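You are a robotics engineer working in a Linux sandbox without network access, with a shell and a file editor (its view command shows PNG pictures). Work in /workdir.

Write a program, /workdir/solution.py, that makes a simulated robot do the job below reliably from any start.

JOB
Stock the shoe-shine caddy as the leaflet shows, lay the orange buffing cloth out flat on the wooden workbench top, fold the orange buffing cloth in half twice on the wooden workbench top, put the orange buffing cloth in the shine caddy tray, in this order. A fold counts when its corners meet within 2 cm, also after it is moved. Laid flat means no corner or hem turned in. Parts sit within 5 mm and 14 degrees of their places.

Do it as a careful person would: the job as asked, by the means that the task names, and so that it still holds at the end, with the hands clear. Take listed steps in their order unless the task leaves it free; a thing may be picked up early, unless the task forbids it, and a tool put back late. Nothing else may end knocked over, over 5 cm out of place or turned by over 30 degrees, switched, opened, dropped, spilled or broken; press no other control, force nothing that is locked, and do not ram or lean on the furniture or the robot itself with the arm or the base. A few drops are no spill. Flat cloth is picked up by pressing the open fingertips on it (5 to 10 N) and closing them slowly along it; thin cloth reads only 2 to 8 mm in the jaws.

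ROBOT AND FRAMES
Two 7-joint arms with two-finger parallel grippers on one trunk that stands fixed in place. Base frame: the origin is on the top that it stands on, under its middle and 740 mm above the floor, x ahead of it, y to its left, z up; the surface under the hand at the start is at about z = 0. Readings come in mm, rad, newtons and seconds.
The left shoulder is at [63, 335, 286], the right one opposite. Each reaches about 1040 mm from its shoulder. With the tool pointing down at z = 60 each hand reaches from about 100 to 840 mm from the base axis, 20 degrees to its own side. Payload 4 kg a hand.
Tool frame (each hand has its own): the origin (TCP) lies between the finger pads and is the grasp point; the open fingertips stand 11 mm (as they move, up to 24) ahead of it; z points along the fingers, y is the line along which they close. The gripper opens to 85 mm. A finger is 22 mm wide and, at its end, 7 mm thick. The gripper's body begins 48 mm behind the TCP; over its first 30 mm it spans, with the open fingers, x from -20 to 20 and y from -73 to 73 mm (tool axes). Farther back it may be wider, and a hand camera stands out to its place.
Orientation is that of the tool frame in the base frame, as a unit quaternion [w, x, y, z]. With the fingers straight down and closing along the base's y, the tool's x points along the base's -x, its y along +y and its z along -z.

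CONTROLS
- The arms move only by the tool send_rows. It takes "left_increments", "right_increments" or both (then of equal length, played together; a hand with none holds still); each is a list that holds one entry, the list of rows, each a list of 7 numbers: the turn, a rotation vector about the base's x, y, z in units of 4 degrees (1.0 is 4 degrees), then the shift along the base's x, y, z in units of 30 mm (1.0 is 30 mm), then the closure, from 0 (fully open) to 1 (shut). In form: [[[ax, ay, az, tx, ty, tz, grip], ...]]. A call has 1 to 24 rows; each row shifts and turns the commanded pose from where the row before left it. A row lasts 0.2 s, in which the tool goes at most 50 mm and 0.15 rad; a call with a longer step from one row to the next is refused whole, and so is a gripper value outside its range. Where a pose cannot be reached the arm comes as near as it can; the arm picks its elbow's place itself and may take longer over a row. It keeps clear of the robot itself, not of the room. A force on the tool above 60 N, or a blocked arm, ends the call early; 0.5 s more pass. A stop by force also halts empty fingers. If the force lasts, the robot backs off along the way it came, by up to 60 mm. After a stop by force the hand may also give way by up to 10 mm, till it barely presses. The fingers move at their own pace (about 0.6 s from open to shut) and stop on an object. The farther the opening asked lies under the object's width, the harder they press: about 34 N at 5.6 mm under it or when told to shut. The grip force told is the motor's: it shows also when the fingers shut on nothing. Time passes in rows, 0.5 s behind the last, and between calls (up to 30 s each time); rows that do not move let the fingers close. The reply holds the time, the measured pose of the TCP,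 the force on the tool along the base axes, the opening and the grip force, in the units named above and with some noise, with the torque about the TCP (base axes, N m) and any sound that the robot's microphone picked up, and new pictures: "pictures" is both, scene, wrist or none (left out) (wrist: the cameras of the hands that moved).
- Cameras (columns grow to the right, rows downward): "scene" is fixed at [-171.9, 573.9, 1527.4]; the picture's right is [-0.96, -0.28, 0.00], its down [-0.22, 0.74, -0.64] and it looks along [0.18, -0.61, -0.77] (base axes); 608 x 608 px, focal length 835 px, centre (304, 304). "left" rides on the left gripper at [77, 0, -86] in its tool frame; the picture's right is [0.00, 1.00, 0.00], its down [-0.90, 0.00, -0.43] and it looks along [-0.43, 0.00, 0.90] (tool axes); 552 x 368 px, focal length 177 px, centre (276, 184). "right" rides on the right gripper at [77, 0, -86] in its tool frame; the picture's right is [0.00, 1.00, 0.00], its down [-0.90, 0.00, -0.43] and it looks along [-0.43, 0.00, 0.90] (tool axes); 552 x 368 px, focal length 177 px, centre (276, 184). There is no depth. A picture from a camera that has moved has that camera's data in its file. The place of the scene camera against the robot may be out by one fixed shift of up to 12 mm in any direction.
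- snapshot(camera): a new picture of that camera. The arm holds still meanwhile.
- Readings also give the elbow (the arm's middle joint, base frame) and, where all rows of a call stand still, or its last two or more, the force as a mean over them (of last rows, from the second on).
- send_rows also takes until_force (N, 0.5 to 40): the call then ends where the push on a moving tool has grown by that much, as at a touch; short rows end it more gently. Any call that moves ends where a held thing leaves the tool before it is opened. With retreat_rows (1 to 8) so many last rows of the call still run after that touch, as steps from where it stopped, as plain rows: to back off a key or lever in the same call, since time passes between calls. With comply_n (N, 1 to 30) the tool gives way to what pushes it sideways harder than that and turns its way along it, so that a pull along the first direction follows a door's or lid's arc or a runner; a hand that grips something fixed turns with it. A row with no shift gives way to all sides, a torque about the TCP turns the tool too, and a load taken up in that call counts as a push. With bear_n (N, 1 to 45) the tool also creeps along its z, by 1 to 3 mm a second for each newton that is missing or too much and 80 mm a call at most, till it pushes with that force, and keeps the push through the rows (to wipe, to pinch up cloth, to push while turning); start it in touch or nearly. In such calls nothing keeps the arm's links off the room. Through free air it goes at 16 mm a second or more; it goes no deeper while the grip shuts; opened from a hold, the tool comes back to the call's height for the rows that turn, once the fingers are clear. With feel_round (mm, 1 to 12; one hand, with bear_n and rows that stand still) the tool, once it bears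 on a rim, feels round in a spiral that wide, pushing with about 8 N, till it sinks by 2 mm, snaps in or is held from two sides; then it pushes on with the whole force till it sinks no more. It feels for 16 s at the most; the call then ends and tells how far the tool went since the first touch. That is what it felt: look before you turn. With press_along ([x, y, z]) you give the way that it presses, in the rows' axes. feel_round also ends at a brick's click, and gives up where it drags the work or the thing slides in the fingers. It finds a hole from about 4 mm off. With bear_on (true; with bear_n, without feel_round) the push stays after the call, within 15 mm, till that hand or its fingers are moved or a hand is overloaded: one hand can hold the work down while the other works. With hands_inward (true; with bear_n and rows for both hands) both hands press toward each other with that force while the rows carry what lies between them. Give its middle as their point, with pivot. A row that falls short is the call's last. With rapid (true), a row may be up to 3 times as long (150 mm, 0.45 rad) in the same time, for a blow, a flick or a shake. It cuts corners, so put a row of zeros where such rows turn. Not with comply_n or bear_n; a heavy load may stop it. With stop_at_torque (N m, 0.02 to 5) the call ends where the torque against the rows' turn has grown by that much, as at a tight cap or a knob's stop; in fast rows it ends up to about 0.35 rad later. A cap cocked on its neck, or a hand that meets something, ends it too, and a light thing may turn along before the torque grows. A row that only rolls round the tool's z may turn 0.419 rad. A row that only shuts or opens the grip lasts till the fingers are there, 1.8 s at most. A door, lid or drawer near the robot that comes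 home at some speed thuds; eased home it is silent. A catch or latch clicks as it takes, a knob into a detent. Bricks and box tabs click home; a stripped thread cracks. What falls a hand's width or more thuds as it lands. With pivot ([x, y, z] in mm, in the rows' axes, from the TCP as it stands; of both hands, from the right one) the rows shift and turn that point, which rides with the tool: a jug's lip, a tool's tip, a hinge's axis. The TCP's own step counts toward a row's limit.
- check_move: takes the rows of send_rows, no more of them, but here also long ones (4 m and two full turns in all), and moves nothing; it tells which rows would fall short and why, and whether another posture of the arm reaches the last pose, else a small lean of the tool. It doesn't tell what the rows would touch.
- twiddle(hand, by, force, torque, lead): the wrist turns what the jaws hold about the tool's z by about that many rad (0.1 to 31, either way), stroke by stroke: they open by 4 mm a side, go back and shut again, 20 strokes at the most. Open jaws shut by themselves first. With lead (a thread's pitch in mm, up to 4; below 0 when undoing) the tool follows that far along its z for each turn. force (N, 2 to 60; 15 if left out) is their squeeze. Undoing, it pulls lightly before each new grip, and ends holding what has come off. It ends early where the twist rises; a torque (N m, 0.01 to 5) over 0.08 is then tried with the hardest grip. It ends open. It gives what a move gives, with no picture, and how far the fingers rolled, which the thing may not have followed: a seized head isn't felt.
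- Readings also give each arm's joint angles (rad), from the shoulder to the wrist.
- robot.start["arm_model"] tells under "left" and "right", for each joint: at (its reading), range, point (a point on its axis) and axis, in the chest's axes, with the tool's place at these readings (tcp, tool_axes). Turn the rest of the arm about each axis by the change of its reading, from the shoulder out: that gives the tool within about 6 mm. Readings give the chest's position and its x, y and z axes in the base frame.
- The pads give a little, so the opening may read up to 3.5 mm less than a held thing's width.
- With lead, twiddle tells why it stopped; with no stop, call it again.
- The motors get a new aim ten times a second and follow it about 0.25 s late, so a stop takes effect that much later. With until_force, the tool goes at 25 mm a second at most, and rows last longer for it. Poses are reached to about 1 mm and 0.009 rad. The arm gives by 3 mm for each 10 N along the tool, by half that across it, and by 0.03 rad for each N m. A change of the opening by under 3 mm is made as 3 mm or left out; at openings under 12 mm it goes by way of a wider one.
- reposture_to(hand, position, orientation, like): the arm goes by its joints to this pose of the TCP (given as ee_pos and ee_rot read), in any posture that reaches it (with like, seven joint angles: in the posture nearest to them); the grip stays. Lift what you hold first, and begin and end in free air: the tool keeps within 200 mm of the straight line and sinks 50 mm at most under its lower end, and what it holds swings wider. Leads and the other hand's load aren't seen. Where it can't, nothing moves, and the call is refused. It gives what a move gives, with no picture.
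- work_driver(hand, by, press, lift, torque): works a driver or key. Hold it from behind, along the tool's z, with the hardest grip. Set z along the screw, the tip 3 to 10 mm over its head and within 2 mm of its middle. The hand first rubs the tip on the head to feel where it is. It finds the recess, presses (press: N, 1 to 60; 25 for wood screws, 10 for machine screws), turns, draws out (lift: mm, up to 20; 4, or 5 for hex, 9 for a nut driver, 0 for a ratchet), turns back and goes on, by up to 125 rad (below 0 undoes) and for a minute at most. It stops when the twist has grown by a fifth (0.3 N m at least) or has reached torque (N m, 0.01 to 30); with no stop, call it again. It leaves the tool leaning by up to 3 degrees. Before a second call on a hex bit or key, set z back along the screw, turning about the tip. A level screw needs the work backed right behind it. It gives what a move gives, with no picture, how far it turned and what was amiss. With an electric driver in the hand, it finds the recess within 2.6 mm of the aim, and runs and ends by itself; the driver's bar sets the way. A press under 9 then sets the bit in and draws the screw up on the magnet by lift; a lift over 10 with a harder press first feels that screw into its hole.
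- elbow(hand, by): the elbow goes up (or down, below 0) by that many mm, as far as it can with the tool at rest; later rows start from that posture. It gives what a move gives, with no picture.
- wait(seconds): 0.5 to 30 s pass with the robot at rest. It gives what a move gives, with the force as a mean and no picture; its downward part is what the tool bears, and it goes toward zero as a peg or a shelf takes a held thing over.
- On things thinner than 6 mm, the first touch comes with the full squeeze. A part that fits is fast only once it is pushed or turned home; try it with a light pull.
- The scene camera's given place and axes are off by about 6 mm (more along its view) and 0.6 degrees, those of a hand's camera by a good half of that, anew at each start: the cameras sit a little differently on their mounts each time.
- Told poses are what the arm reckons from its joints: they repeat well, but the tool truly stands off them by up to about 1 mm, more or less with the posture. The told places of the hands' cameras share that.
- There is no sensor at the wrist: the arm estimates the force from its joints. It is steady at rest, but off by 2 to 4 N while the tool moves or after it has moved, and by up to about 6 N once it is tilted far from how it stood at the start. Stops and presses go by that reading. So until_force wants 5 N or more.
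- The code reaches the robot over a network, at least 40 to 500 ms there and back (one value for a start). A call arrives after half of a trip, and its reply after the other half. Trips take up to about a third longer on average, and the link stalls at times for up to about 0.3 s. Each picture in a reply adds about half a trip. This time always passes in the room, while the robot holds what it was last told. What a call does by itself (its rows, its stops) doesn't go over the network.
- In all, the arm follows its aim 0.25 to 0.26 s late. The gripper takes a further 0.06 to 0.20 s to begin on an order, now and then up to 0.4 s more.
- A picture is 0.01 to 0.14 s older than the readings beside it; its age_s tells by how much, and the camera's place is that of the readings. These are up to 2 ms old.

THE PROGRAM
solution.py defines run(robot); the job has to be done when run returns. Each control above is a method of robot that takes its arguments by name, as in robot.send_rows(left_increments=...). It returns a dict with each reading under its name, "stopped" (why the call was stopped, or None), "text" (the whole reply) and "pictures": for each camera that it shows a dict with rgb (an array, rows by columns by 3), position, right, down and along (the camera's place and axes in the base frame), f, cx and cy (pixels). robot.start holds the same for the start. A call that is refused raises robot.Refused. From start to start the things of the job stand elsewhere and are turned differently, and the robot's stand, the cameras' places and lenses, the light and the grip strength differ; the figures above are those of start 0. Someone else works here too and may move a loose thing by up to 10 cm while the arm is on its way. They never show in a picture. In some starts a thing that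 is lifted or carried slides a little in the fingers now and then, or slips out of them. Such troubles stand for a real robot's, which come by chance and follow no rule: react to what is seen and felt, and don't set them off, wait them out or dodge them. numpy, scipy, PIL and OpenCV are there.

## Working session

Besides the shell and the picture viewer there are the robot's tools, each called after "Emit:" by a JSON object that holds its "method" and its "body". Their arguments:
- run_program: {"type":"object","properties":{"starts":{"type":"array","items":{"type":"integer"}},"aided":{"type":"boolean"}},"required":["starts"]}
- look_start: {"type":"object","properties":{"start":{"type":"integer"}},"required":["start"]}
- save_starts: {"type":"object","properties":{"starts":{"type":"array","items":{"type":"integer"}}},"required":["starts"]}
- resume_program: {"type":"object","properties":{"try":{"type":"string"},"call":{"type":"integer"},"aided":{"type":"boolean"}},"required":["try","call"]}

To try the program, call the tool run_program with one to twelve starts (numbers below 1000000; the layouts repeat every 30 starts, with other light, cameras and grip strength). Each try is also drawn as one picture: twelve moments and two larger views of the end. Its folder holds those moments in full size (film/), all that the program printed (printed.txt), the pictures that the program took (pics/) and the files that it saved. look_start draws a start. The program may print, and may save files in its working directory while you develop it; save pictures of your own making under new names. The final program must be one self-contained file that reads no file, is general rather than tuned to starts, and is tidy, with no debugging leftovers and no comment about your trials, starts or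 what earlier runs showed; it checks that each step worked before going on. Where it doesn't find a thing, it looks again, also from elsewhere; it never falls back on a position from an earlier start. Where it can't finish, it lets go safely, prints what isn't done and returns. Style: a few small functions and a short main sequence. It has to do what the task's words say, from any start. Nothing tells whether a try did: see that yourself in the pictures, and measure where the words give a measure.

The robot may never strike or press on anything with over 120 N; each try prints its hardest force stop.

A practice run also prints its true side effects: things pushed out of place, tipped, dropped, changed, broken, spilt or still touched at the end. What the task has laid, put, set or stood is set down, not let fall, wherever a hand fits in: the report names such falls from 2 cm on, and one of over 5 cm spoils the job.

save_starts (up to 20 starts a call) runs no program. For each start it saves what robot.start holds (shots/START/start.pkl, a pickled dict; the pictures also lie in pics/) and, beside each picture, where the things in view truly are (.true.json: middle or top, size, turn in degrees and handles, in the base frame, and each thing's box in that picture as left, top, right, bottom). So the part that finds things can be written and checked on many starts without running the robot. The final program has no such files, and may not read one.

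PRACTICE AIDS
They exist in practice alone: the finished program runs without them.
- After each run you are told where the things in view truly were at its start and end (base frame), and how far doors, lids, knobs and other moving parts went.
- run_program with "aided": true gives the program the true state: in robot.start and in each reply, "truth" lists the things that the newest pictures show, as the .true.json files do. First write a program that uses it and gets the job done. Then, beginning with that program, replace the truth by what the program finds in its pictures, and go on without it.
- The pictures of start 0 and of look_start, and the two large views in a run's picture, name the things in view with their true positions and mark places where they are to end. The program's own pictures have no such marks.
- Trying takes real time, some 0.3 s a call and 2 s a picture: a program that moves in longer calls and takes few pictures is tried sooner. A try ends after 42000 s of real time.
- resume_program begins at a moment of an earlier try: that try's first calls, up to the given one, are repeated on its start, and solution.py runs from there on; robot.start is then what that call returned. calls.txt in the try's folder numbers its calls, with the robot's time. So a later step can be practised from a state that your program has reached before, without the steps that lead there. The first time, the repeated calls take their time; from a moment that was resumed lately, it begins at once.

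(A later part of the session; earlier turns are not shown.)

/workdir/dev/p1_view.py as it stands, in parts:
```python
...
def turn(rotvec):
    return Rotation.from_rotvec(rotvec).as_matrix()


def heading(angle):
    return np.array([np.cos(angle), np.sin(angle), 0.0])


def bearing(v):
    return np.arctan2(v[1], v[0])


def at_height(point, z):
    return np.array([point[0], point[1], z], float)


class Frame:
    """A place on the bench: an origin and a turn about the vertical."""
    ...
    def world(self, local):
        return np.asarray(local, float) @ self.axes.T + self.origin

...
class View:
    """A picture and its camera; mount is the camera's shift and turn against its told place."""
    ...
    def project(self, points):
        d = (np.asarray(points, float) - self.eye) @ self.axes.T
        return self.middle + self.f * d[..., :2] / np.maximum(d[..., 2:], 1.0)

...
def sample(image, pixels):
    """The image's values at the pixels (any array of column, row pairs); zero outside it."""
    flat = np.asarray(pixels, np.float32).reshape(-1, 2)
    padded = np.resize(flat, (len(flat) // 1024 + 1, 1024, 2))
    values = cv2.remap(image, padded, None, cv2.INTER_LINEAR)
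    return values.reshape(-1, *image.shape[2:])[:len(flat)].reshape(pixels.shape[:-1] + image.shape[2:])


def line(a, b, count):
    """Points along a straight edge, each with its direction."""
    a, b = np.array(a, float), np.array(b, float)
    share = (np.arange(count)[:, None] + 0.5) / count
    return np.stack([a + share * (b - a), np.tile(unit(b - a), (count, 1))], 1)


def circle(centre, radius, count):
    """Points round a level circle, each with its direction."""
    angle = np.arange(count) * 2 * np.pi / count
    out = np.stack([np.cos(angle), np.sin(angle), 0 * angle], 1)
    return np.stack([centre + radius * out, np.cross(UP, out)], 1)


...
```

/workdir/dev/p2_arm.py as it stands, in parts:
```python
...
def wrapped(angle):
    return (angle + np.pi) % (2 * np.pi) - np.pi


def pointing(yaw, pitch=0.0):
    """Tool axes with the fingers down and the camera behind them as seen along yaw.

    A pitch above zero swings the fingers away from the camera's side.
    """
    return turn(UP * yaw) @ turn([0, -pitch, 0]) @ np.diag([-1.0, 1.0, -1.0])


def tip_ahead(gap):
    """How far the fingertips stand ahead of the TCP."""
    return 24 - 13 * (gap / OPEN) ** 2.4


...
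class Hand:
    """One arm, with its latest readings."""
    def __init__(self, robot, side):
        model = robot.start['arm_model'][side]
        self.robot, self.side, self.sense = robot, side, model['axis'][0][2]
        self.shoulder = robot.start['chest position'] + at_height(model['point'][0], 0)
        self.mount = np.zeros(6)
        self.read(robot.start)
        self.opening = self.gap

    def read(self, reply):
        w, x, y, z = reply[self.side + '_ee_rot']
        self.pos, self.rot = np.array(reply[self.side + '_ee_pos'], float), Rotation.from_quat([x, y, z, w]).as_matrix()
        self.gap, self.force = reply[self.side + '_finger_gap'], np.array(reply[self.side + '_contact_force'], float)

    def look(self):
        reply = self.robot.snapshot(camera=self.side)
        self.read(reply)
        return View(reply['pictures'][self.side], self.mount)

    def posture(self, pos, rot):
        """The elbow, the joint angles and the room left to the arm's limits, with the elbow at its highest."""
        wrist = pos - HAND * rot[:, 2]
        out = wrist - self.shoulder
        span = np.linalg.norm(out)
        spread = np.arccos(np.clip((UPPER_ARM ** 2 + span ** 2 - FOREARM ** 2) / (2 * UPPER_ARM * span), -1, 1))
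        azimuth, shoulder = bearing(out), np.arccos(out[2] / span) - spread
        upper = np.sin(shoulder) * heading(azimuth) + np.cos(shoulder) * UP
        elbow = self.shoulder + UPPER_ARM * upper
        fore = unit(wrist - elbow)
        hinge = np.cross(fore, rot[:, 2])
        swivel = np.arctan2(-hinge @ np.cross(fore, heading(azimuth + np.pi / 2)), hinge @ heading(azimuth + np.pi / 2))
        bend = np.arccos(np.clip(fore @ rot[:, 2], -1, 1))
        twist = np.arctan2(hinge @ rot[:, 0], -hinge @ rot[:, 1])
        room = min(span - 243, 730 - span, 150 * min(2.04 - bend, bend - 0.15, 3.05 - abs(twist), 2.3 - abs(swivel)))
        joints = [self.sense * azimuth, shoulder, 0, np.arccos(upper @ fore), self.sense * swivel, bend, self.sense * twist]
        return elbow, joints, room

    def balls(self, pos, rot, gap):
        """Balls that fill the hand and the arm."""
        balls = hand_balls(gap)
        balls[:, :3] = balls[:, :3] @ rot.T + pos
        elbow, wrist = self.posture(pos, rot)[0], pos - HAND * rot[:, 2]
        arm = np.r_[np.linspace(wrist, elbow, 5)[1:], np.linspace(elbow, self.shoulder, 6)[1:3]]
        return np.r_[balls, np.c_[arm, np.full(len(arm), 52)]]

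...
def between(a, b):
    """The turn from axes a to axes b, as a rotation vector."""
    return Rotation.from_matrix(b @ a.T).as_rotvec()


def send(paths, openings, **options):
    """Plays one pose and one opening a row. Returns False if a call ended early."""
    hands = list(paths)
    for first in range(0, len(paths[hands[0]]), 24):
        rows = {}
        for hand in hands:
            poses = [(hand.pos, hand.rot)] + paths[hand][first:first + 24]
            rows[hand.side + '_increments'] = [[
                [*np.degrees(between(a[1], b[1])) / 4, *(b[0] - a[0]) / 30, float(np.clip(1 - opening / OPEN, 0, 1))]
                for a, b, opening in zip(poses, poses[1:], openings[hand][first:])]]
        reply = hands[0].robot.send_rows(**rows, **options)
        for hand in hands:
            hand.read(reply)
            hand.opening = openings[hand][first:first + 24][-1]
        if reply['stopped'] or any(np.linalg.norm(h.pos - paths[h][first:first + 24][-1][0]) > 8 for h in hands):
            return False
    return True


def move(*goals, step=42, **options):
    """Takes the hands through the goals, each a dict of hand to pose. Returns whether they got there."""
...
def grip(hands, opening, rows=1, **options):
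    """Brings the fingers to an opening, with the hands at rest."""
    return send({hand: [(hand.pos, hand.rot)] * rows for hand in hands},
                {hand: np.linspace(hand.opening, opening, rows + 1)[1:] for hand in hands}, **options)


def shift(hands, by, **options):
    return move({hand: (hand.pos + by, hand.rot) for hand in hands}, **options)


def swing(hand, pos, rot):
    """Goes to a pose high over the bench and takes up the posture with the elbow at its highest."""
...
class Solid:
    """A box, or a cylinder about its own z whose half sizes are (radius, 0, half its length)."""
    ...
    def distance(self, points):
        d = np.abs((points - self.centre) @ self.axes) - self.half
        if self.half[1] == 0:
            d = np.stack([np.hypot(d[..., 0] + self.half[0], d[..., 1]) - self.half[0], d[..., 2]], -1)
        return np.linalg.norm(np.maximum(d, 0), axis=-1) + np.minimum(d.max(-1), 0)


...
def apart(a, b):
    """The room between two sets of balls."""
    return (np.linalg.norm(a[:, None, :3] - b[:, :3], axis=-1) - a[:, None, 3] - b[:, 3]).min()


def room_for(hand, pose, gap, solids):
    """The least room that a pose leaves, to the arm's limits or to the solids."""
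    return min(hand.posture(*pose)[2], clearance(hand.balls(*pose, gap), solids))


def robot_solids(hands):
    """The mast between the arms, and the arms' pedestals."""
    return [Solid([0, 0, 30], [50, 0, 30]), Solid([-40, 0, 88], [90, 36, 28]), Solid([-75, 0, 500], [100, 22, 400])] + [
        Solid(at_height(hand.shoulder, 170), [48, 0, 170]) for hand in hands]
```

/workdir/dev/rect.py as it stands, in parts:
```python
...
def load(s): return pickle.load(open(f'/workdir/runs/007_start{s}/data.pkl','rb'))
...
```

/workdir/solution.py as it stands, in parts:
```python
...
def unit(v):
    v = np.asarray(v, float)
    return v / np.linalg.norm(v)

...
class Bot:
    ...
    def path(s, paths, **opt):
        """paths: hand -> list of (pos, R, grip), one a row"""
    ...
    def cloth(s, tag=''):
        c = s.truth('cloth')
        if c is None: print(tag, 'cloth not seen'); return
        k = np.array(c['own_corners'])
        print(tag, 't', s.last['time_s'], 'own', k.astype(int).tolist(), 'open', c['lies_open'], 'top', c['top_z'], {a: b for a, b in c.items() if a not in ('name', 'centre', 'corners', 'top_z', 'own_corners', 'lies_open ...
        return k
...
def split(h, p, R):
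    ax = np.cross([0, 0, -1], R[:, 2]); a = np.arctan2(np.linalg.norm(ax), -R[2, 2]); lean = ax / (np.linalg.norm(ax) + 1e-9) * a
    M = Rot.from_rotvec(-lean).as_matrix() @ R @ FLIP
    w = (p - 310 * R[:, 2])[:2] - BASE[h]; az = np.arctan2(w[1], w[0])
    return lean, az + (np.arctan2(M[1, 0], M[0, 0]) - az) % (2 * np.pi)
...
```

View /workdir/view/a.jpg

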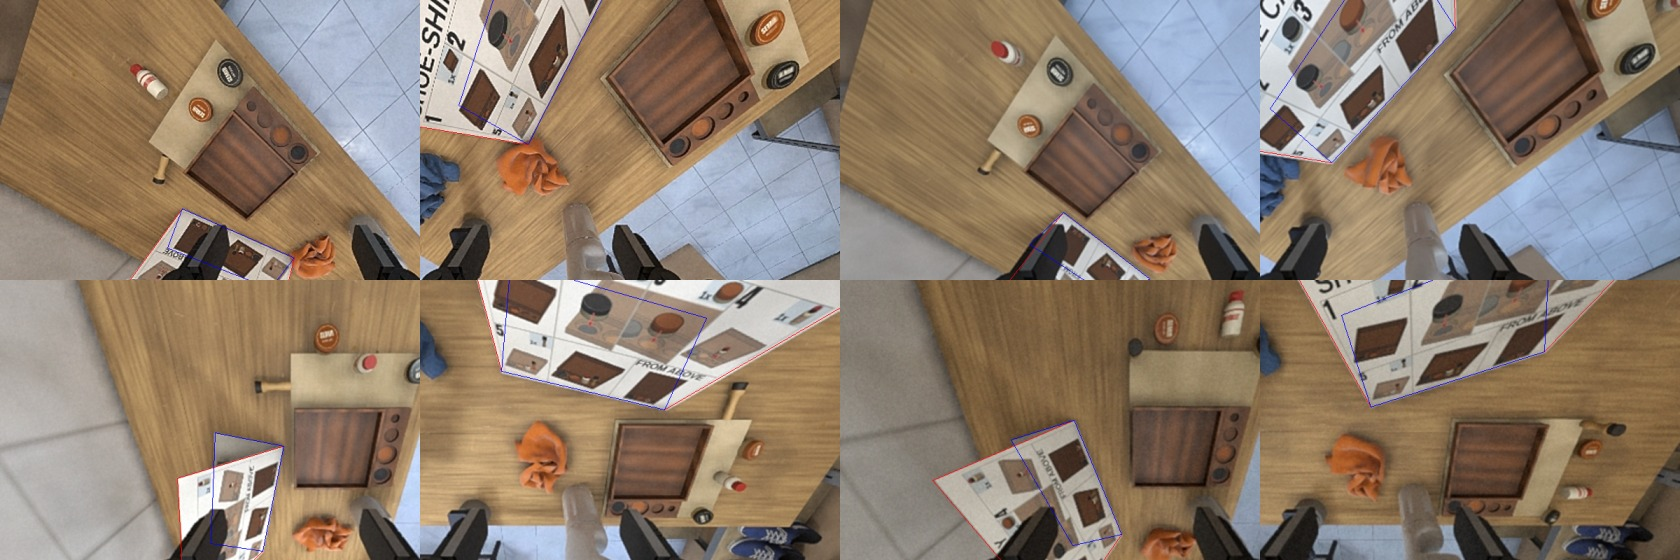

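```bash
cd /workdir
cat > dev/p5_cloth.py <<'E'


# ---------------------------------------------------------------- cloth

CLOTH = 280.0
PINCH_GAP = 42.0
INSET = 26.0


class Plan:
    """The bench seen from above, as a grid."""

    def __init__(self, cell):
        self.cell, self.corner = cell, np.array([-100.0, -600.0])
        rows, columns = np.mgrid[:int(1100 / cell), :int(800 / cell)]
        self.points = self.place(np.stack([columns, rows], -1))

    def place(self, pixels):
        xy = self.corner + np.asarray(pixels, float) * self.cell
        return np.concatenate([xy, np.full_like(xy[..., :1], 3.0)], -1)

    def at(self, grid, points):
        return sample(grid.astype(np.float32), (points[..., :2] - self.corner) / self.cell)

    def draw(self, view):
        return sample(view.rgb.astype(np.float32), view.project(self.points))


PLAN = Plan(2.0)


def redness(rgb):
    return np.log((rgb[..., 0] + 6.0) / (rgb[..., 1] + 6.0))


def cloth_outline(view, bench):
    top = cv2.GaussianBlur(PLAN.draw(view), (0, 0), 0.8)
    red = redness(top)
    wood = np.median(red[(bench.clear > 10) & (top.sum(-1) > 0) & (red > 0.08)])
    labels, count = ndimage.label(ndimage.binary_opening((red > wood + 0.14) & (bench.clear > -25), iterations=2))
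    if count == 0:
        return None
    mask = labels == 1 + np.bincount(labels.ravel())[1:].argmax()
    contour = max(cv2.findContours(mask.astype(np.uint8), cv2.RETR_EXTERNAL, cv2.CHAIN_APPROX_NONE)[0], key=len)
    ring = PLAN.place(ndimage.gaussian_filter1d(contour[:, 0].astype(float), 1.0, axis=0, mode='wrap'))
    run = np.r_[0, np.cumsum(np.linalg.norm(np.roll(ring, -1, 0) - ring, axis=1))]
    even = np.arange(0, run[-1], 2.0)
    ring = np.stack([np.interp(even, run[:-1], ring[:, k], period=run[-1]) for k in range(3)], 1)
    return ring if area_of(ring) > 0 else ring[::-1]


def area_of(ring):
    return np.cross(ring, np.roll(ring, -1, 0))[:, 2].sum() / 2


def tips_of(ring):
    """The outline's points that stick out: where each is, its inward bearing and how like a corner it is."""
    def opening(near, far):
        ahead, behind = np.roll(ring, -far, 0) - np.roll(ring, -near, 0), np.roll(ring, far, 0) - np.roll(ring, near, 0)
        return np.arctan2(np.cross(ahead, behind)[:, 2], (ahead * behind).sum(1)) % (2 * np.pi), ahead

    sharp = opening(0, 12)[0]
    (short, ahead), (long, _) = opening(4, 16), opening(4, 36)
    picks = np.flatnonzero((sharp == ndimage.minimum_filter1d(sharp, 21, mode='wrap')) & (sharp < 2.6))
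    likeness = np.exp(-((short - np.pi / 2) / 0.45) ** 2) * (0.5 + 0.5 * np.exp(-((long - np.pi / 2) / 0.3) ** 2))
    return [(ring[k], bearing(ahead[k]) + short[k] / 2, likeness[k] + 0.3 * (np.pi - sharp[k])) for k in picks]


def fingertips_at(point, rot, gap):
    """The pose in which the fingertips reach down to the point."""
    return point - rot[:, 2] * tip_ahead(gap) + UP * 11 * abs(rot[2, 0]), rot


def holds_for(hand, start, end, solids, offsets):
    """The ways to pinch at start and set down at end (each a point and a bearing), best first."""
    ways = []
    for (rank, offset), flip, pitch in product(enumerate(offsets), (0, np.pi), (0, 0.3, -0.3, 0.55, -0.55)):
        poses = [fingertips_at(at_height(point, 4), pointing(inward + offset + flip, pitch), PINCH_GAP)
                 for point, inward in (start, end)]
        if min(hand.posture(*pose)[2] for pose in poses) < 5:
            continue
        half = hand.way(*poses, [0.5])[0]
        if np.linalg.norm(between(poses[0][1], half[1])) < 1.6:
            room = min(room_for(hand, pose, PINCH_GAP, solids) for pose in poses)
            if room > 4:
                ways.append((min(room, 25) - 8 * rank - 25 * abs(pitch), poses))
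    return sorted(ways, key=lambda way: -way[0])


def plan_pair(hands, starts, ends, solids, offsets):
    """The best two-handed way to take the starts to the ends: its merit and each hand's two poses."""
    best = (-np.inf, None)
    for order in (hands, hands[::-1]):
        options = [holds_for(*job, solids, offset)[:5] for *job, offset in zip(order, starts, ends, offsets)]
        for (merit_a, a), (merit_b, b) in product(*options):
            if merit_a + merit_b > best[0]:
                shares = np.linspace(0, 1, 5)
                room = min(apart(order[0].balls(*p, PINCH_GAP), order[1].balls(*q, PINCH_GAP))
                           for p, q in zip(order[0].way(*a, shares), order[1].way(*b, shares)))
                if room > 12 and merit_a + merit_b + min(room - 40, 0) > best[0]:
                    best = (merit_a + merit_b + min(room - 40, 0), dict(zip(order, (a, b))))
    return best


def raised(poses, by):
    return {hand: (pos + UP * by, rot) for hand, (pos, rot) in poses.items()}


def pinch(poses):
    """Presses the open fingertips on the cloth and shuts them. Returns the hands that then hold cloth."""
    hands = list(poses)
    for hand in hands:
        hand.opening = PINCH_GAP
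    if not (move({h: (at_height(pos, 330), rot) for h, (pos, rot) in poses.items()}, raised(poses, 80))
            and move(raised(poses, 8), step=18)):
        return []
    grip(hands, PINCH_GAP, rows=3, bear_n=7)
    grip(hands, 0, rows=7, bear_n=7)
    shift(hands, UP * 25, step=13)
    return [hand for hand in hands if hand.gap > 0.6]


def let_go(hands, opening=40):
    grip(hands, opening, rows=3)
    move(raised({h: (h.pos, h.rot) for h in hands}, 40), step=14)
    move({h: (at_height(h.pos, 330), h.rot) for h in hands})


def stretch(a, b, most):
    """Draws the hands apart till the cloth between them is taut. Returns their distance."""
    way = unit(at_height(a.pos - b.pos, 0))
    more = (most - np.linalg.norm(a.pos - b.pos)) / 2
    if more > 1:
        move({a: (a.pos + way * more, a.rot), b: (b.pos - way * more, b.rot)}, step=10, until_force=5)
    return np.linalg.norm(a.pos - b.pos)


def squares_on(bench):
    """Places where the cloth can lie flat, each with its merit; the cloth is drawn in along the frame's x."""
    rim = np.array([(CLOTH / 2 * x, CLOTH / 2 * y, 0) for x, y in product(np.linspace(-1, 1, 9), repeat=2)])
    centres = PLAN.points[::8, ::8].reshape(-1, 3)
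    centres = centres[(np.linalg.norm(centres - bench.middle, axis=1) < 260) & (PLAN.at(bench.clear, centres) > 100)]
    found = []
    for yaw in np.arange(24) * np.pi / 12:
        room, run_up = (PLAN.at(bench.clear, centres[:, None] + rim @ turn(UP * yaw).T - back * heading(yaw)).min(1)
                        for back in (0, 70))
        merit = np.minimum(room, 30) + 0.15 * np.clip(run_up, -70, 10) - 0.05 * np.linalg.norm(centres - bench.middle, axis=1)
        found.append((merit.max(), Frame(*centres[merit.argmax(), :2], yaw)))
    return sorted(found, key=lambda square: -square[0])


def held_corners(square):
    """Where the two leading corners of a square are held, and their inward bearings."""
    reach = CLOTH / 2 - INSET * 0.707
    return [(square.world([reach, side * reach, 0]), square.yaw + np.pi + side * np.pi / 4) for side in (1, -1)]


def plan_spread(hands, bench, tips):
    starts = [(point + INSET * heading(inward), inward) for point, inward, _ in tips]
    best = (-np.inf, None, None)
    for (merit, square), pair in product(bench.squares[:14], (starts, starts[::-1])):
        ends = held_corners(square)
        swing_by = abs(wrapped(bearing(pair[0][0] - pair[1][0]) - bearing(ends[0][0] - ends[1][0])))
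        twist = sum(max(0, abs(wrapped(s[1] - e[1] - bearing(pair[0][0] - pair[1][0]) + square.yaw + np.pi / 2)) - 0.8)
                    for s, e in zip(pair, ends))
        merit -= 6 * swing_by + 15 * twist
        if swing_by < 2.0 and merit + 50 > best[0]:
            more, poses = plan_pair(hands, pair, ends, bench.solids, [OFFSETS] * 2)
            if merit + more > best[0]:
                best = (merit + more, poses, square)
    return best[1:]


def spread(poses, square):
    """Picks the cloth up at two places, stretches it between them and draws it onto the square."""
    held = pinch({hand: way[0] for hand, way in poses.items()})
    if not held:
        return let_go(list(poses))
    idle = [hand for hand in poses if hand not in held]
    if idle:
        let_go(idle)
    ends = {hand: poses[hand][1] for hand in held}
    middle = np.mean([pos for pos, _ in ends.values()], axis=0)
    span = np.linalg.norm(held[0].pos - held[-1].pos)
    back = -heading(square.yaw)

    def at(behind, height):
        return {hand: (middle + unit(pos - middle) * span / 2 + back * behind + UP * height, rot)
                for hand, (pos, rot) in ends.items()}

    move({hand: (at_height(hand.pos, 330), hand.rot) for hand in held}, at(300, 310))
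    if len(held) == 2:
        span = stretch(*held, 400) - 6
    move(at(300, 310), at(40, 20), at(0, 3), step=25)
    let_go(held)
    return span
E
cat > dev/x_truth.py <<'E'


# ---- dev only: truth bookkeeping, logging
class Spy:
    def __init__(s, robot):
        s.r = robot; s.start = robot.start; s.Refused = robot.Refused; s.T = {}; s.t = 0; s.note(robot.start)
    def note(s, rep):
        for t in rep.get('truth') or []: s.T[t['name']] = t
        s.t = rep.get('time_s', s.t); s.last = rep
        for l in rep['text'].split('\n'):
            if l and not l.startswith(('time_s', 'left_', 'right_', 'chest', 'left joints', 'right joints')) and 'push' not in l[:60]: print('  !', s.t, l[:170])
        return rep
    def __getattr__(s, name):
        return lambda **k: s.note(getattr(s.r, name)(**k))

def r0(x): return np.round(np.asarray(x, float)).astype(int).tolist()

class TrueBench:
    def __init__(s, spy, hands):
        T = spy.T; L = T['caddy leaflet']; F = Frame(*L['centre'][:2], np.radians(L['yaw']))
        W = T['wooden workbench top']; B = Frame(*W['top'][:2], np.radians(W['yaw']))
        C = Frame(145, -535, -np.pi / 2) if W['yaw'] < -60 else Frame(410, -558, -np.pi / 4); s.caddy = C
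        shirt = [482, 143] if W['yaw'] < -60 else [169, 159]
        s.solids = robot_solids(hands) + [Solid(F.world([0, -20, 132]), [210, 3, 153], F.axes @ turn([-0.524, 0, 0])), Solid(C.world([55, 0, 22]), [175, 155, 22], C.axes),
            Solid([*shirt, 70], [115, 0, 70]), Solid(C.world([65, -110, 50]), [40, 20, 55], C.axes)]
        flat = s.solids + [Solid(F.world([0, 0, 0]), [210, 96, 10], F.axes)]
        s.clear = np.minimum(np.min([o.distance(PLAN.points) for o in flat], 0), -Solid(B.origin, [725, 395, 900], B.axes).distance(PLAN.points))
        s.clear = ndimage.distance_transform_edt(s.clear > 0) * 2 - ndimage.distance_transform_edt(s.clear <= 0) * 2
        s.middle = np.array([230, -40, 0.]); s.squares = squares_on(s)

def dev_look(spy, hands, bench, tag, at, marks=()):
    l, r = hands
    if np.linalg.norm(r.pos - [300, -520, 400]) > 20: swing(r, np.array([300, -520, 400.]), pointing(2.6))
    swing(l, at_height(at, 420), pointing(1.6))
    grip([l], OPEN)
    V = l.look(); ring = cloth_outline(V, bench); c = spy.T['orange buffing cloth']; K = np.array(c['own_corners'])
    print(tag, 't', spy.t, 'own', r0(K), 'open', c['lies_open'], 'top', c['top_z'], 'area', round(area_of(ring) / 280 ** 2, 2))
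    return V, ring, K

def dev_draw(V, tag, K, tips=(), chosen=(), centre=None):
    c = K.mean(0) if centre is None else centre
    I, J = np.meshgrid(np.arange(400), np.arange(400)); X = np.stack([c[0] + (200 - J) * 1.2, c[1] + (200 - I) * 1.2, I * 0 + 3], -1)
    im = sample(V.rgb, V.project(X))[:, :, ::-1].copy(); px = lambda p: (int(round(200 - (p[1] - c[1]) / 1.2)), int(round(200 - (p[0] - c[0]) / 1.2)))
    for i, k in enumerate(K): cv2.circle(im, px(k), 2, (255, 0, 0), -1); cv2.putText(im, str(i), px(k), 0, .45, (255, 0, 0), 1)
    for p, a, q in tips: cv2.line(im, px(p), px(p + 26 * heading(a)), (0, 255, 0), 1); cv2.putText(im, '%.1f' % q, px(p - 22 * heading(a) + [0, 10, 0]), 0, .35, (0, 0, 0), 1)
    for p, a, q in chosen: cv2.circle(im, px(p + 26 * heading(a)), 6, (255, 255, 255), 1)
    cv2.imwrite(f'top_{tag}.png', im)
E
cat > dev/e6.py <<'E'

OFFSETS = (np.pi / 2, np.pi / 4, -np.pi / 4, 0)
def flatten(spy, hands, bench, tag, at, n=6):
    for k in range(n):
        V, ring, K = dev_look(spy, hands, bench, f'{tag}{k}', at); tips = tips_of(ring)
        sides = np.linalg.norm(K - np.roll(K, 1, 0), axis=1)
        if spy.T['orange buffing cloth']['lies_open'] > 0.9 and sides.min() > 262:
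            dev_draw(V, f'{tag}{k}', K, tips, (), ring.mean(0)); return K
        def worth(p):
            d = np.linalg.norm(p[0][0] - p[1][0]); return p[0][2] + p[1][2] + min(d, 270) / 120 - max(d - 300, 0) / 30
        for pair in sorted(combinations(tips, 2), key=worth, reverse=True)[:6]:
            poses, square = plan_spread(hands, bench, pair)
            if poses: break
        dev_draw(V, f'{tag}{k}', K, tips, pair, ring.mean(0))
        print(' square', r0(square.origin[:2]), round(np.degrees(square.yaw)), 'span', spread(poses, square)); at = square.origin

def run(robot):
    spy = Spy(robot); hands = [Hand(spy, s) for s in ('left', 'right')]
    move({h: (at_height(h.pos, 380), h.rot) for h in hands})
    swing(hands[1], np.array([300, -520, 400.]), pointing(2.6)); hands[1].look()
    swing(hands[0], np.array([230, -100, 420.]), pointing(0)); hands[0].look()
    bench = TrueBench(spy, hands)
    flatten(spy, hands, bench, 'a', spy.T['orange buffing cloth']['centre'])
E
cat > dev/mk.sh <<'E'
#!/bin/bash
cd /workdir/dev; F=""; for f in "$@"; do F="$F $f.py"; done; cat $F > ../solution.py; python3 -m py_compile ../solution.py; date
E
chmod +x dev/mk.sh; dev/mk.sh p0_head p1_view p2_arm p5_cloth x_truth e6
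```

```text
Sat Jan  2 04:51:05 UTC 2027
```

Emit:
{"method": "run_program", "body": {"starts": [0,1,3], "aided": true}}

```text
start 0: the program crashed; ended at 7 s after 3 calls; force stops 0; side effects: none; picture: runs/010_start0/film.png
truly, at the start (base frame, mm): black polish tin middle [50.0, -776.0, 21.0], turned -118.0 degrees; tan polish tin middle [200.0, -712.0, 24.0], turned -90.0 degrees; leather cream bottle middle [117.0, -712.0, 48.0], turned -90.0 degrees; polish dauber middle [282.0, -753.0, 55.0], turned -126.0 degrees; orange buffing cloth middle [165.0, -146.0, 23.0], its own corners [[127.0, -121.0, 1.0], [72.0, -190.0, 13.0], [191.0, -102.0, 31.0], [194.0, -26.0, 1.0]], 22% lying open; wooden workbench top top [340.0, -340.0, 0.0], turned -90.0 degrees; shine caddy tray top [181.0, -535.0, 18.0], turned -90.0 degrees; shining board middle [145.0, -590.0, 6.0], turned -90.0 degrees; blue work t-shirt middle [482.0, 143.0, 44.0], its own corners (two of the hem, then the upper outer ends) [[388.0, 135.0, 4.0], [492.0, 161.0, 2.0], [401.0, 14.0, 12.0], [413.0, 202.0, 1.0]], the middle of its top edge [592.0, 111.0, 4.0], 12% lying open; wooden shine caddy middle [145.0, -535.0, 28.0], turned -90.0 degrees; caddy leaflet middle [479.0, -377.0, 133.0], turned -105.0 degrees
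truly, at the end (base frame, mm): black polish tin middle [50.0, -776.0, 21.0], turned -118.0 degrees; tan polish tin middle [200.0, -712.0, 24.0], turned -90.0 degrees; leather cream bottle middle [117.0, -712.0, 48.0], turned -90.0 degrees; polish dauber middle [282.0, -753.0, 55.0], turned -126.0 degrees; orange buffing cloth middle [165.0, -146.0, 23.0], its own corners [[127.0, -121.0, 1.0], [72.0, -190.0, 13.0], [191.0, -102.0, 31.0], [194.0, -26.0, 1.0]], 22% lying open; wooden workbench top top [340.0, -340.0, 0.0], turned -90.0 degrees; shine caddy tray top [181.0, -535.0, 18.0], turned -90.0 degrees; blue work t-shirt middle [482.0, 143.0, 44.0], its own corners (two of the hem, then the upper outer ends) [[388.0, 135.0, 4.0], [492.0, 161.0, 2.0], [401.0, 14.0, 12.0], [413.0, 202.0, 1.0]], the middle of its top edge [592.0, 111.0, 4.0], 12% lying open; caddy leaflet middle [479.0, -377.0, 133.0], turned -105.0 degrees; wooden shine caddy middle [145.0, -535.0, 28.0], turned -90.0 degrees; shining board middle [145.0, -590.0, 6.0], turned -90.0 degrees
  ! 6.8 taken
Traceback (most recent call last):
  File "solution.py", line 607, in run
    swing(hands[1], np.array([300, -520, 400.]), pointing(2.6)); hands[1].look()
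                                                                 ~~~~~~~~~~~~~^^
  File "solution.py", line 213, in look
    self.read(reply)
    ~~~~~~~~~^^^^^^^
  File "solution.py", line 207, in read
    w, x, y, z = reply[self.side + '_ee_rot']
                 ~~~~~^^^^^^^^^^^^^^^^^^^^^^^
KeyError: 'right_ee_rot'

start 1: the program crashed; ended at 10 s after 3 calls; force stops 0; side effects: none; picture: runs/010_start1/film.png
truly, at the start (base frame, mm): black polish tin middle [8.0, -728.0, 24.0], turned -45.0 degrees; tan polish tin middle [93.0, -728.0, 24.0], turned 13.0 degrees; leather cream bottle middle [110.0, -807.0, 36.0], turned 30.0 degrees; polish dauber middle [343.0, -722.0, 13.0], turned 95.0 degrees; orange buffing cloth middle [244.0, -180.0, 19.0], its own corners [[196.0, -141.0, 1.0], [143.0, -215.0, 11.0], [290.0, -169.0, 1.0], [268.0, -67.0, 2.0]], 23% lying open; wooden workbench top top [340.0, -340.0, 0.0], turned -90.0 degrees; shine caddy tray top [181.0, -535.0, 18.0], turned -90.0 degrees; caddy leaflet middle [500.0, -375.0, 133.0], turned -94.0 degrees; blue work t-shirt middle [482.0, 143.0, 44.0], its own corners (two of the hem, then the upper outer ends) [[388.0, 135.0, 4.0], [492.0, 162.0, 2.0], [401.0, 14.0, 12.0], [413.0, 202.0, 1.0]], the middle of its top edge [592.0, 111.0, 4.0], 12% lying open; wooden shine caddy middle [145.0, -535.0, 28.0], turned -90.0 degrees; shining board middle [145.0, -590.0, 6.0], turned -90.0 degrees
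truly, at the end (base frame, mm): black polish tin middle [8.0, -728.0, 24.0], turned -45.0 degrees; tan polish tin middle [93.0, -728.0, 24.0], turned 13.0 degrees; leather cream bottle middle [110.0, -807.0, 36.0], turned 30.0 degrees; polish dauber middle [343.0, -722.0, 13.0], turned 95.0 degrees; orange buffing cloth middle [244.0, -180.0, 19.0], its own corners [[196.0, -141.0, 1.0], [143.0, -215.0, 11.0], [290.0, -169.0, 1.0], [268.0, -67.0, 2.0]], 23% lying open; wooden workbench top top [340.0, -340.0, 0.0], turned -90.0 degrees; shine caddy tray top [181.0, -535.0, 18.0], turned -90.0 degrees; caddy leaflet middle [500.0, -375.0, 133.0], turned -94.0 degrees; blue work t-shirt middle [482.0, 143.0, 44.0], its own corners (two of the hem, then the upper outer ends) [[388.0, 135.0, 4.0], [492.0, 162.0, 2.0], [401.0, 14.0, 12.0], [413.0, 202.0, 1.0]], the middle of its top edge [592.0, 111.0, 4.0], 12% lying open; wooden shine caddy middle [145.0, -535.0, 28.0], turned -90.0 degrees; shining board middle [145.0, -590.0, 6.0], turned -90.0 degrees
  ! 9.9 taken
Traceback (most recent call last):
  File "solution.py", line 607, in run
    swing(hands[1], np.array([300, -520, 400.]), pointing(2.6)); hands[1].look()
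                                                                 ~~~~~~~~~~~~~^^
  File "solution.py", line 213, in look
    self.read(reply)
    ~~~~~~~~~^^^^^^^
  File "solution.py", line 207, in read
    w, x, y, z = reply[self.side + '_ee_rot']
                 ~~~~~^^^^^^^^^^^^^^^^^^^^^^^
KeyError: 'right_ee_rot'

start 3: the program crashed; ended at 9 s after 3 calls; force stops 0; side effects: none; picture: runs/010_start3/film.png
truly, at the start (base frame, mm): black polish tin middle [13.0, -775.0, 21.0], turned -149.0 degrees; tan polish tin middle [138.0, -784.0, 19.0], turned -27.0 degrees; leather cream bottle middle [117.0, -712.0, 48.0], turned -90.0 degrees; polish dauber middle [232.0, -752.0, 55.0], turned 76.0 degrees; orange buffing cloth middle [254.0, -198.0, 18.0], its own corners [[209.0, -168.0, 1.0], [153.0, -216.0, 11.0], [315.0, -170.0, 1.0], [297.0, -103.0, 2.0]], 22% lying open; wooden workbench top top [340.0, -340.0, 0.0], turned -90.0 degrees; shine caddy tray top [181.0, -535.0, 18.0], turned -90.0 degrees; caddy leaflet middle [442.0, -398.0, 133.0], turned -90.0 degrees; blue work t-shirt middle [482.0, 143.0, 44.0], its own corners (two of the hem, then the upper outer ends) [[388.0, 135.0, 4.0], [492.0, 161.0, 2.0], [401.0, 14.0, 12.0], [413.0, 202.0, 1.0]], the middle of its top edge [592.0, 111.0, 4.0], 12% lying open; wooden shine caddy middle [145.0, -535.0, 28.0], turned -90.0 degrees; shining board middle [145.0, -590.0, 6.0], turned -90.0 degrees
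truly, at the end (base frame, mm): black polish tin middle [13.0, -775.0, 21.0], turned -149.0 degrees; tan polish tin middle [138.0, -784.0, 19.0], turned -27.0 degrees; leather cream bottle middle [117.0, -712.0, 48.0], turned -90.0 degrees; polish dauber middle [232.0, -752.0, 55.0], turned 76.0 degrees; orange buffing cloth middle [254.0, -198.0, 18.0], its own corners [[209.0, -168.0, 1.0], [153.0, -216.0, 11.0], [315.0, -170.0, 1.0], [297.0, -103.0, 2.0]], 22% lying open; wooden workbench top top [340.0, -340.0, 0.0], turned -90.0 degrees; shine caddy tray top [181.0, -535.0, 18.0], turned -90.0 degrees; caddy leaflet middle [442.0, -398.0, 133.0], turned -90.0 degrees; blue work t-shirt middle [482.0, 143.0, 44.0], its own corners (two of the hem, then the upper outer ends) [[388.0, 135.0, 4.0], [492.0, 161.0, 2.0], [401.0, 14.0, 12.0], [413.0, 202.0, 1.0]], the middle of its top edge [592.0, 111.0, 4.0], 12% lying open; wooden shine caddy middle [145.0, -535.0, 28.0], turned -90.0 degrees; shining board middle [145.0, -590.0, 6.0], turned -90.0 degrees
  ! 9.3 taken
Traceback (most recent call last):
  File "solution.py", line 607, in run
    swing(hands[1], np.array([300, -520, 400.]), pointing(2.6)); hands[1].look()
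                                                                 ~~~~~~~~~~~~~^^
  File "solution.py", line 213, in look
    self.read(reply)
    ~~~~~~~~~^^^^^^^
  File "solution.py", line 207, in read
    w, x, y, z = reply[self.side + '_ee_rot']
                 ~~~~~^^^^^^^^^^^^^^^^^^^^^^^
KeyError: 'right_ee_rot'
```

```bash
cd /workdir && python3 - <<'E'
s=open('dev/p2_arm.py').read()
s=s.replace("""        reply = self.robot.snapshot(camera=self.side)
        self.read(reply)
        return View(reply['pictures'][self.side], self.mount)""","""        return View(self.robot.snapshot(camera=self.side)['pictures'][self.side], self.mount)""")
open('dev/p2_arm.py','w').write(s)
s=open('dev/x_truth.py').read()
s=s.replace("'chest', 'left joints'","'chest', 'taken', 'left joints'")
open('dev/x_truth.py','w').write(s)
E
cat > dev/mock.py <<'E'
# smoke test: kinematic robot, pictures = stored picture warped over the bench plane
import sys,os,pickle,runpy,time,numpy as np,cv2
from scipy.spatial.transform import Rotation as Rot
sys.path.insert(0,'/workdir/dev');from rect import load
class Mock:
    class Refused(Exception):pass
    def __init__(s,n):
        s.start=pickle.load(open(f'/workdir/shots/{n}/start.pkl','rb'));s.D,s.T=load(n);s.start['truth']=list(s.T.values());s.S=dict(s.start);s.n=0
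        s.cam={}
        for h in('left','right'):
            P=s.start['pictures'][h];R=s.rot(h);s.cam[h]={k:R.T@(P[k]-(np.array(s.S[h+'_ee_pos']) if k=='position' else 0)) for k in('position','right','down','along')}
    def rot(s,h): return Rot.from_quat(np.roll(s.S[h+'_ee_rot'],-1)).as_matrix()
    def rep(s): s.n+=1;s.S['time_s']=s.n;s.S['text']='';s.S['stopped']=None;return dict(s.S)
    def send_rows(s,**k):
        for h in('left','right'):
            if h+'_increments' not in k: continue
            rows=k[h+'_increments'][0];assert 1<=len(rows)<=24
            import json;json.dumps(k)
            for r in rows:
                r=np.array(r);assert np.linalg.norm(r[3:6])*30<=50 and np.radians(np.linalg.norm(r[:3])*4)<=.15 and 0<=r[6]<=1,r
                s.S[h+'_ee_pos']=list(s.S[h+'_ee_pos']+r[3:6]*30);s.S[h+'_ee_rot']=list(np.roll(Rot.from_matrix(Rot.from_rotvec(np.radians(r[:3]*4)).as_matrix()@s.rot(h)).as_quat(),1))
                s.S[h+'_finger_gap']=max(85*(1-r[6]),3)
        return s.rep()
    def reposture_to(s,hand,position,orientation,like):
        import json;json.dumps([position,orientation,like])
        s.S[hand+'_ee_pos']=position;s.S[hand+'_ee_rot']=orientation;return s.rep()
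    def wait(s,seconds): return s.rep()
    def check_move(s,**k): return {'text':'','stopped':None}
    def snapshot(s,camera):
        R=s.rot(camera);P=dict(s.start['pictures'][camera])
        for k,v in s.cam[camera].items(): P[k]=R@v+(np.array(s.S[camera+'_ee_pos']) if k=='position' else 0)
        d=min((d for d in s.D if d['side']==camera),key=lambda d:np.linalg.norm(d['pic']['position']-P['position']))['pic']
        I,J=np.meshgrid(np.arange(552),np.arange(368));ray=((I-275.5)/P['f'])[...,None]*P['right']+((J-183.5)/P['f'])[...,None]*P['down']+P['along']
        X=P['position']+ray*(-P['position'][2]/np.minimum(ray[...,2:],-1e-3))-d['position'];w=np.maximum(X@d['along'],1)
        P['rgb']=cv2.remap(d['rgb'],(275.5+d['f']*(X@d['right'])/w).astype('f4'),(183.5+d['f']*(X@d['down'])/w).astype('f4'),1,borderMode=cv2.BORDER_REPLICATE)
        return {'pictures':{camera:P},'text':'taken','stopped':None,'truth':list(s.T.values())}
os.makedirs('/tmp/mock',exist_ok=True);os.chdir('/tmp/mock');t=time.time()
m=Mock(int(sys.argv[1]));runpy.run_path('/workdir/solution.py')['run'](m);print('calls',m.n,'cpu',round(time.time()-t))
E
dev/mk.sh p0_head p1_view p2_arm p5_cloth x_truth e6; python3 dev/mock.py 1 | cut -c1-200 | tail -5
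```

```text
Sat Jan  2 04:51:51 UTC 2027
a4 t 73 own [[196, -141, 1], [143, -215, 11], [290, -169, 1], [268, -67, 2]] open 0.23 top 70.0 area 0.26
 square [236, -56] 60 span 394.00000000000006
a5 t 90 own [[196, -141, 1], [143, -215, 11], [290, -169, 1], [268, -67, 2]] open 0.23 top 70.0 area 0.26
 square [236, -56] 60 span 394.00000000000006
calls 104 cpu 19/workdir/solution.py:229: RuntimeWarning: invalid value encountered in arccos
  joints = [self.sense * azimuth, shoulder, 0, np.arccos(upper @ fore), self.sense * swivel, bend, self.sense * twist]
```

```bash
cd /workdir && python3 - <<'E'
s=open('dev/p1_view.py').read()
s=s.replace('''def at_height(''','''def arccos(value):
    return np.arccos(np.clip(value, -1, 1))


def at_height(''')
open('dev/p1_view.py','w').write(s)
s=open('dev/p2_arm.py').read()
s=s.replace("np.arccos(np.clip((UPPER_ARM ** 2 + span ** 2 - FOREARM ** 2) / (2 * UPPER_ARM * span), -1, 1))","arccos((UPPER_ARM ** 2 + span ** 2 - FOREARM ** 2) / (2 * UPPER_ARM * span))")
s=s.replace("np.arccos(np.clip(fore @ rot[:, 2], -1, 1))","arccos(fore @ rot[:, 2])").replace("np.arccos(","arccos(")
open('dev/p2_arm.py','w').write(s)
E
dev/mk.sh p0_head p1_view p2_arm p5_cloth x_truth e6
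```

```text
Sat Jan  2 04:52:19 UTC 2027
```

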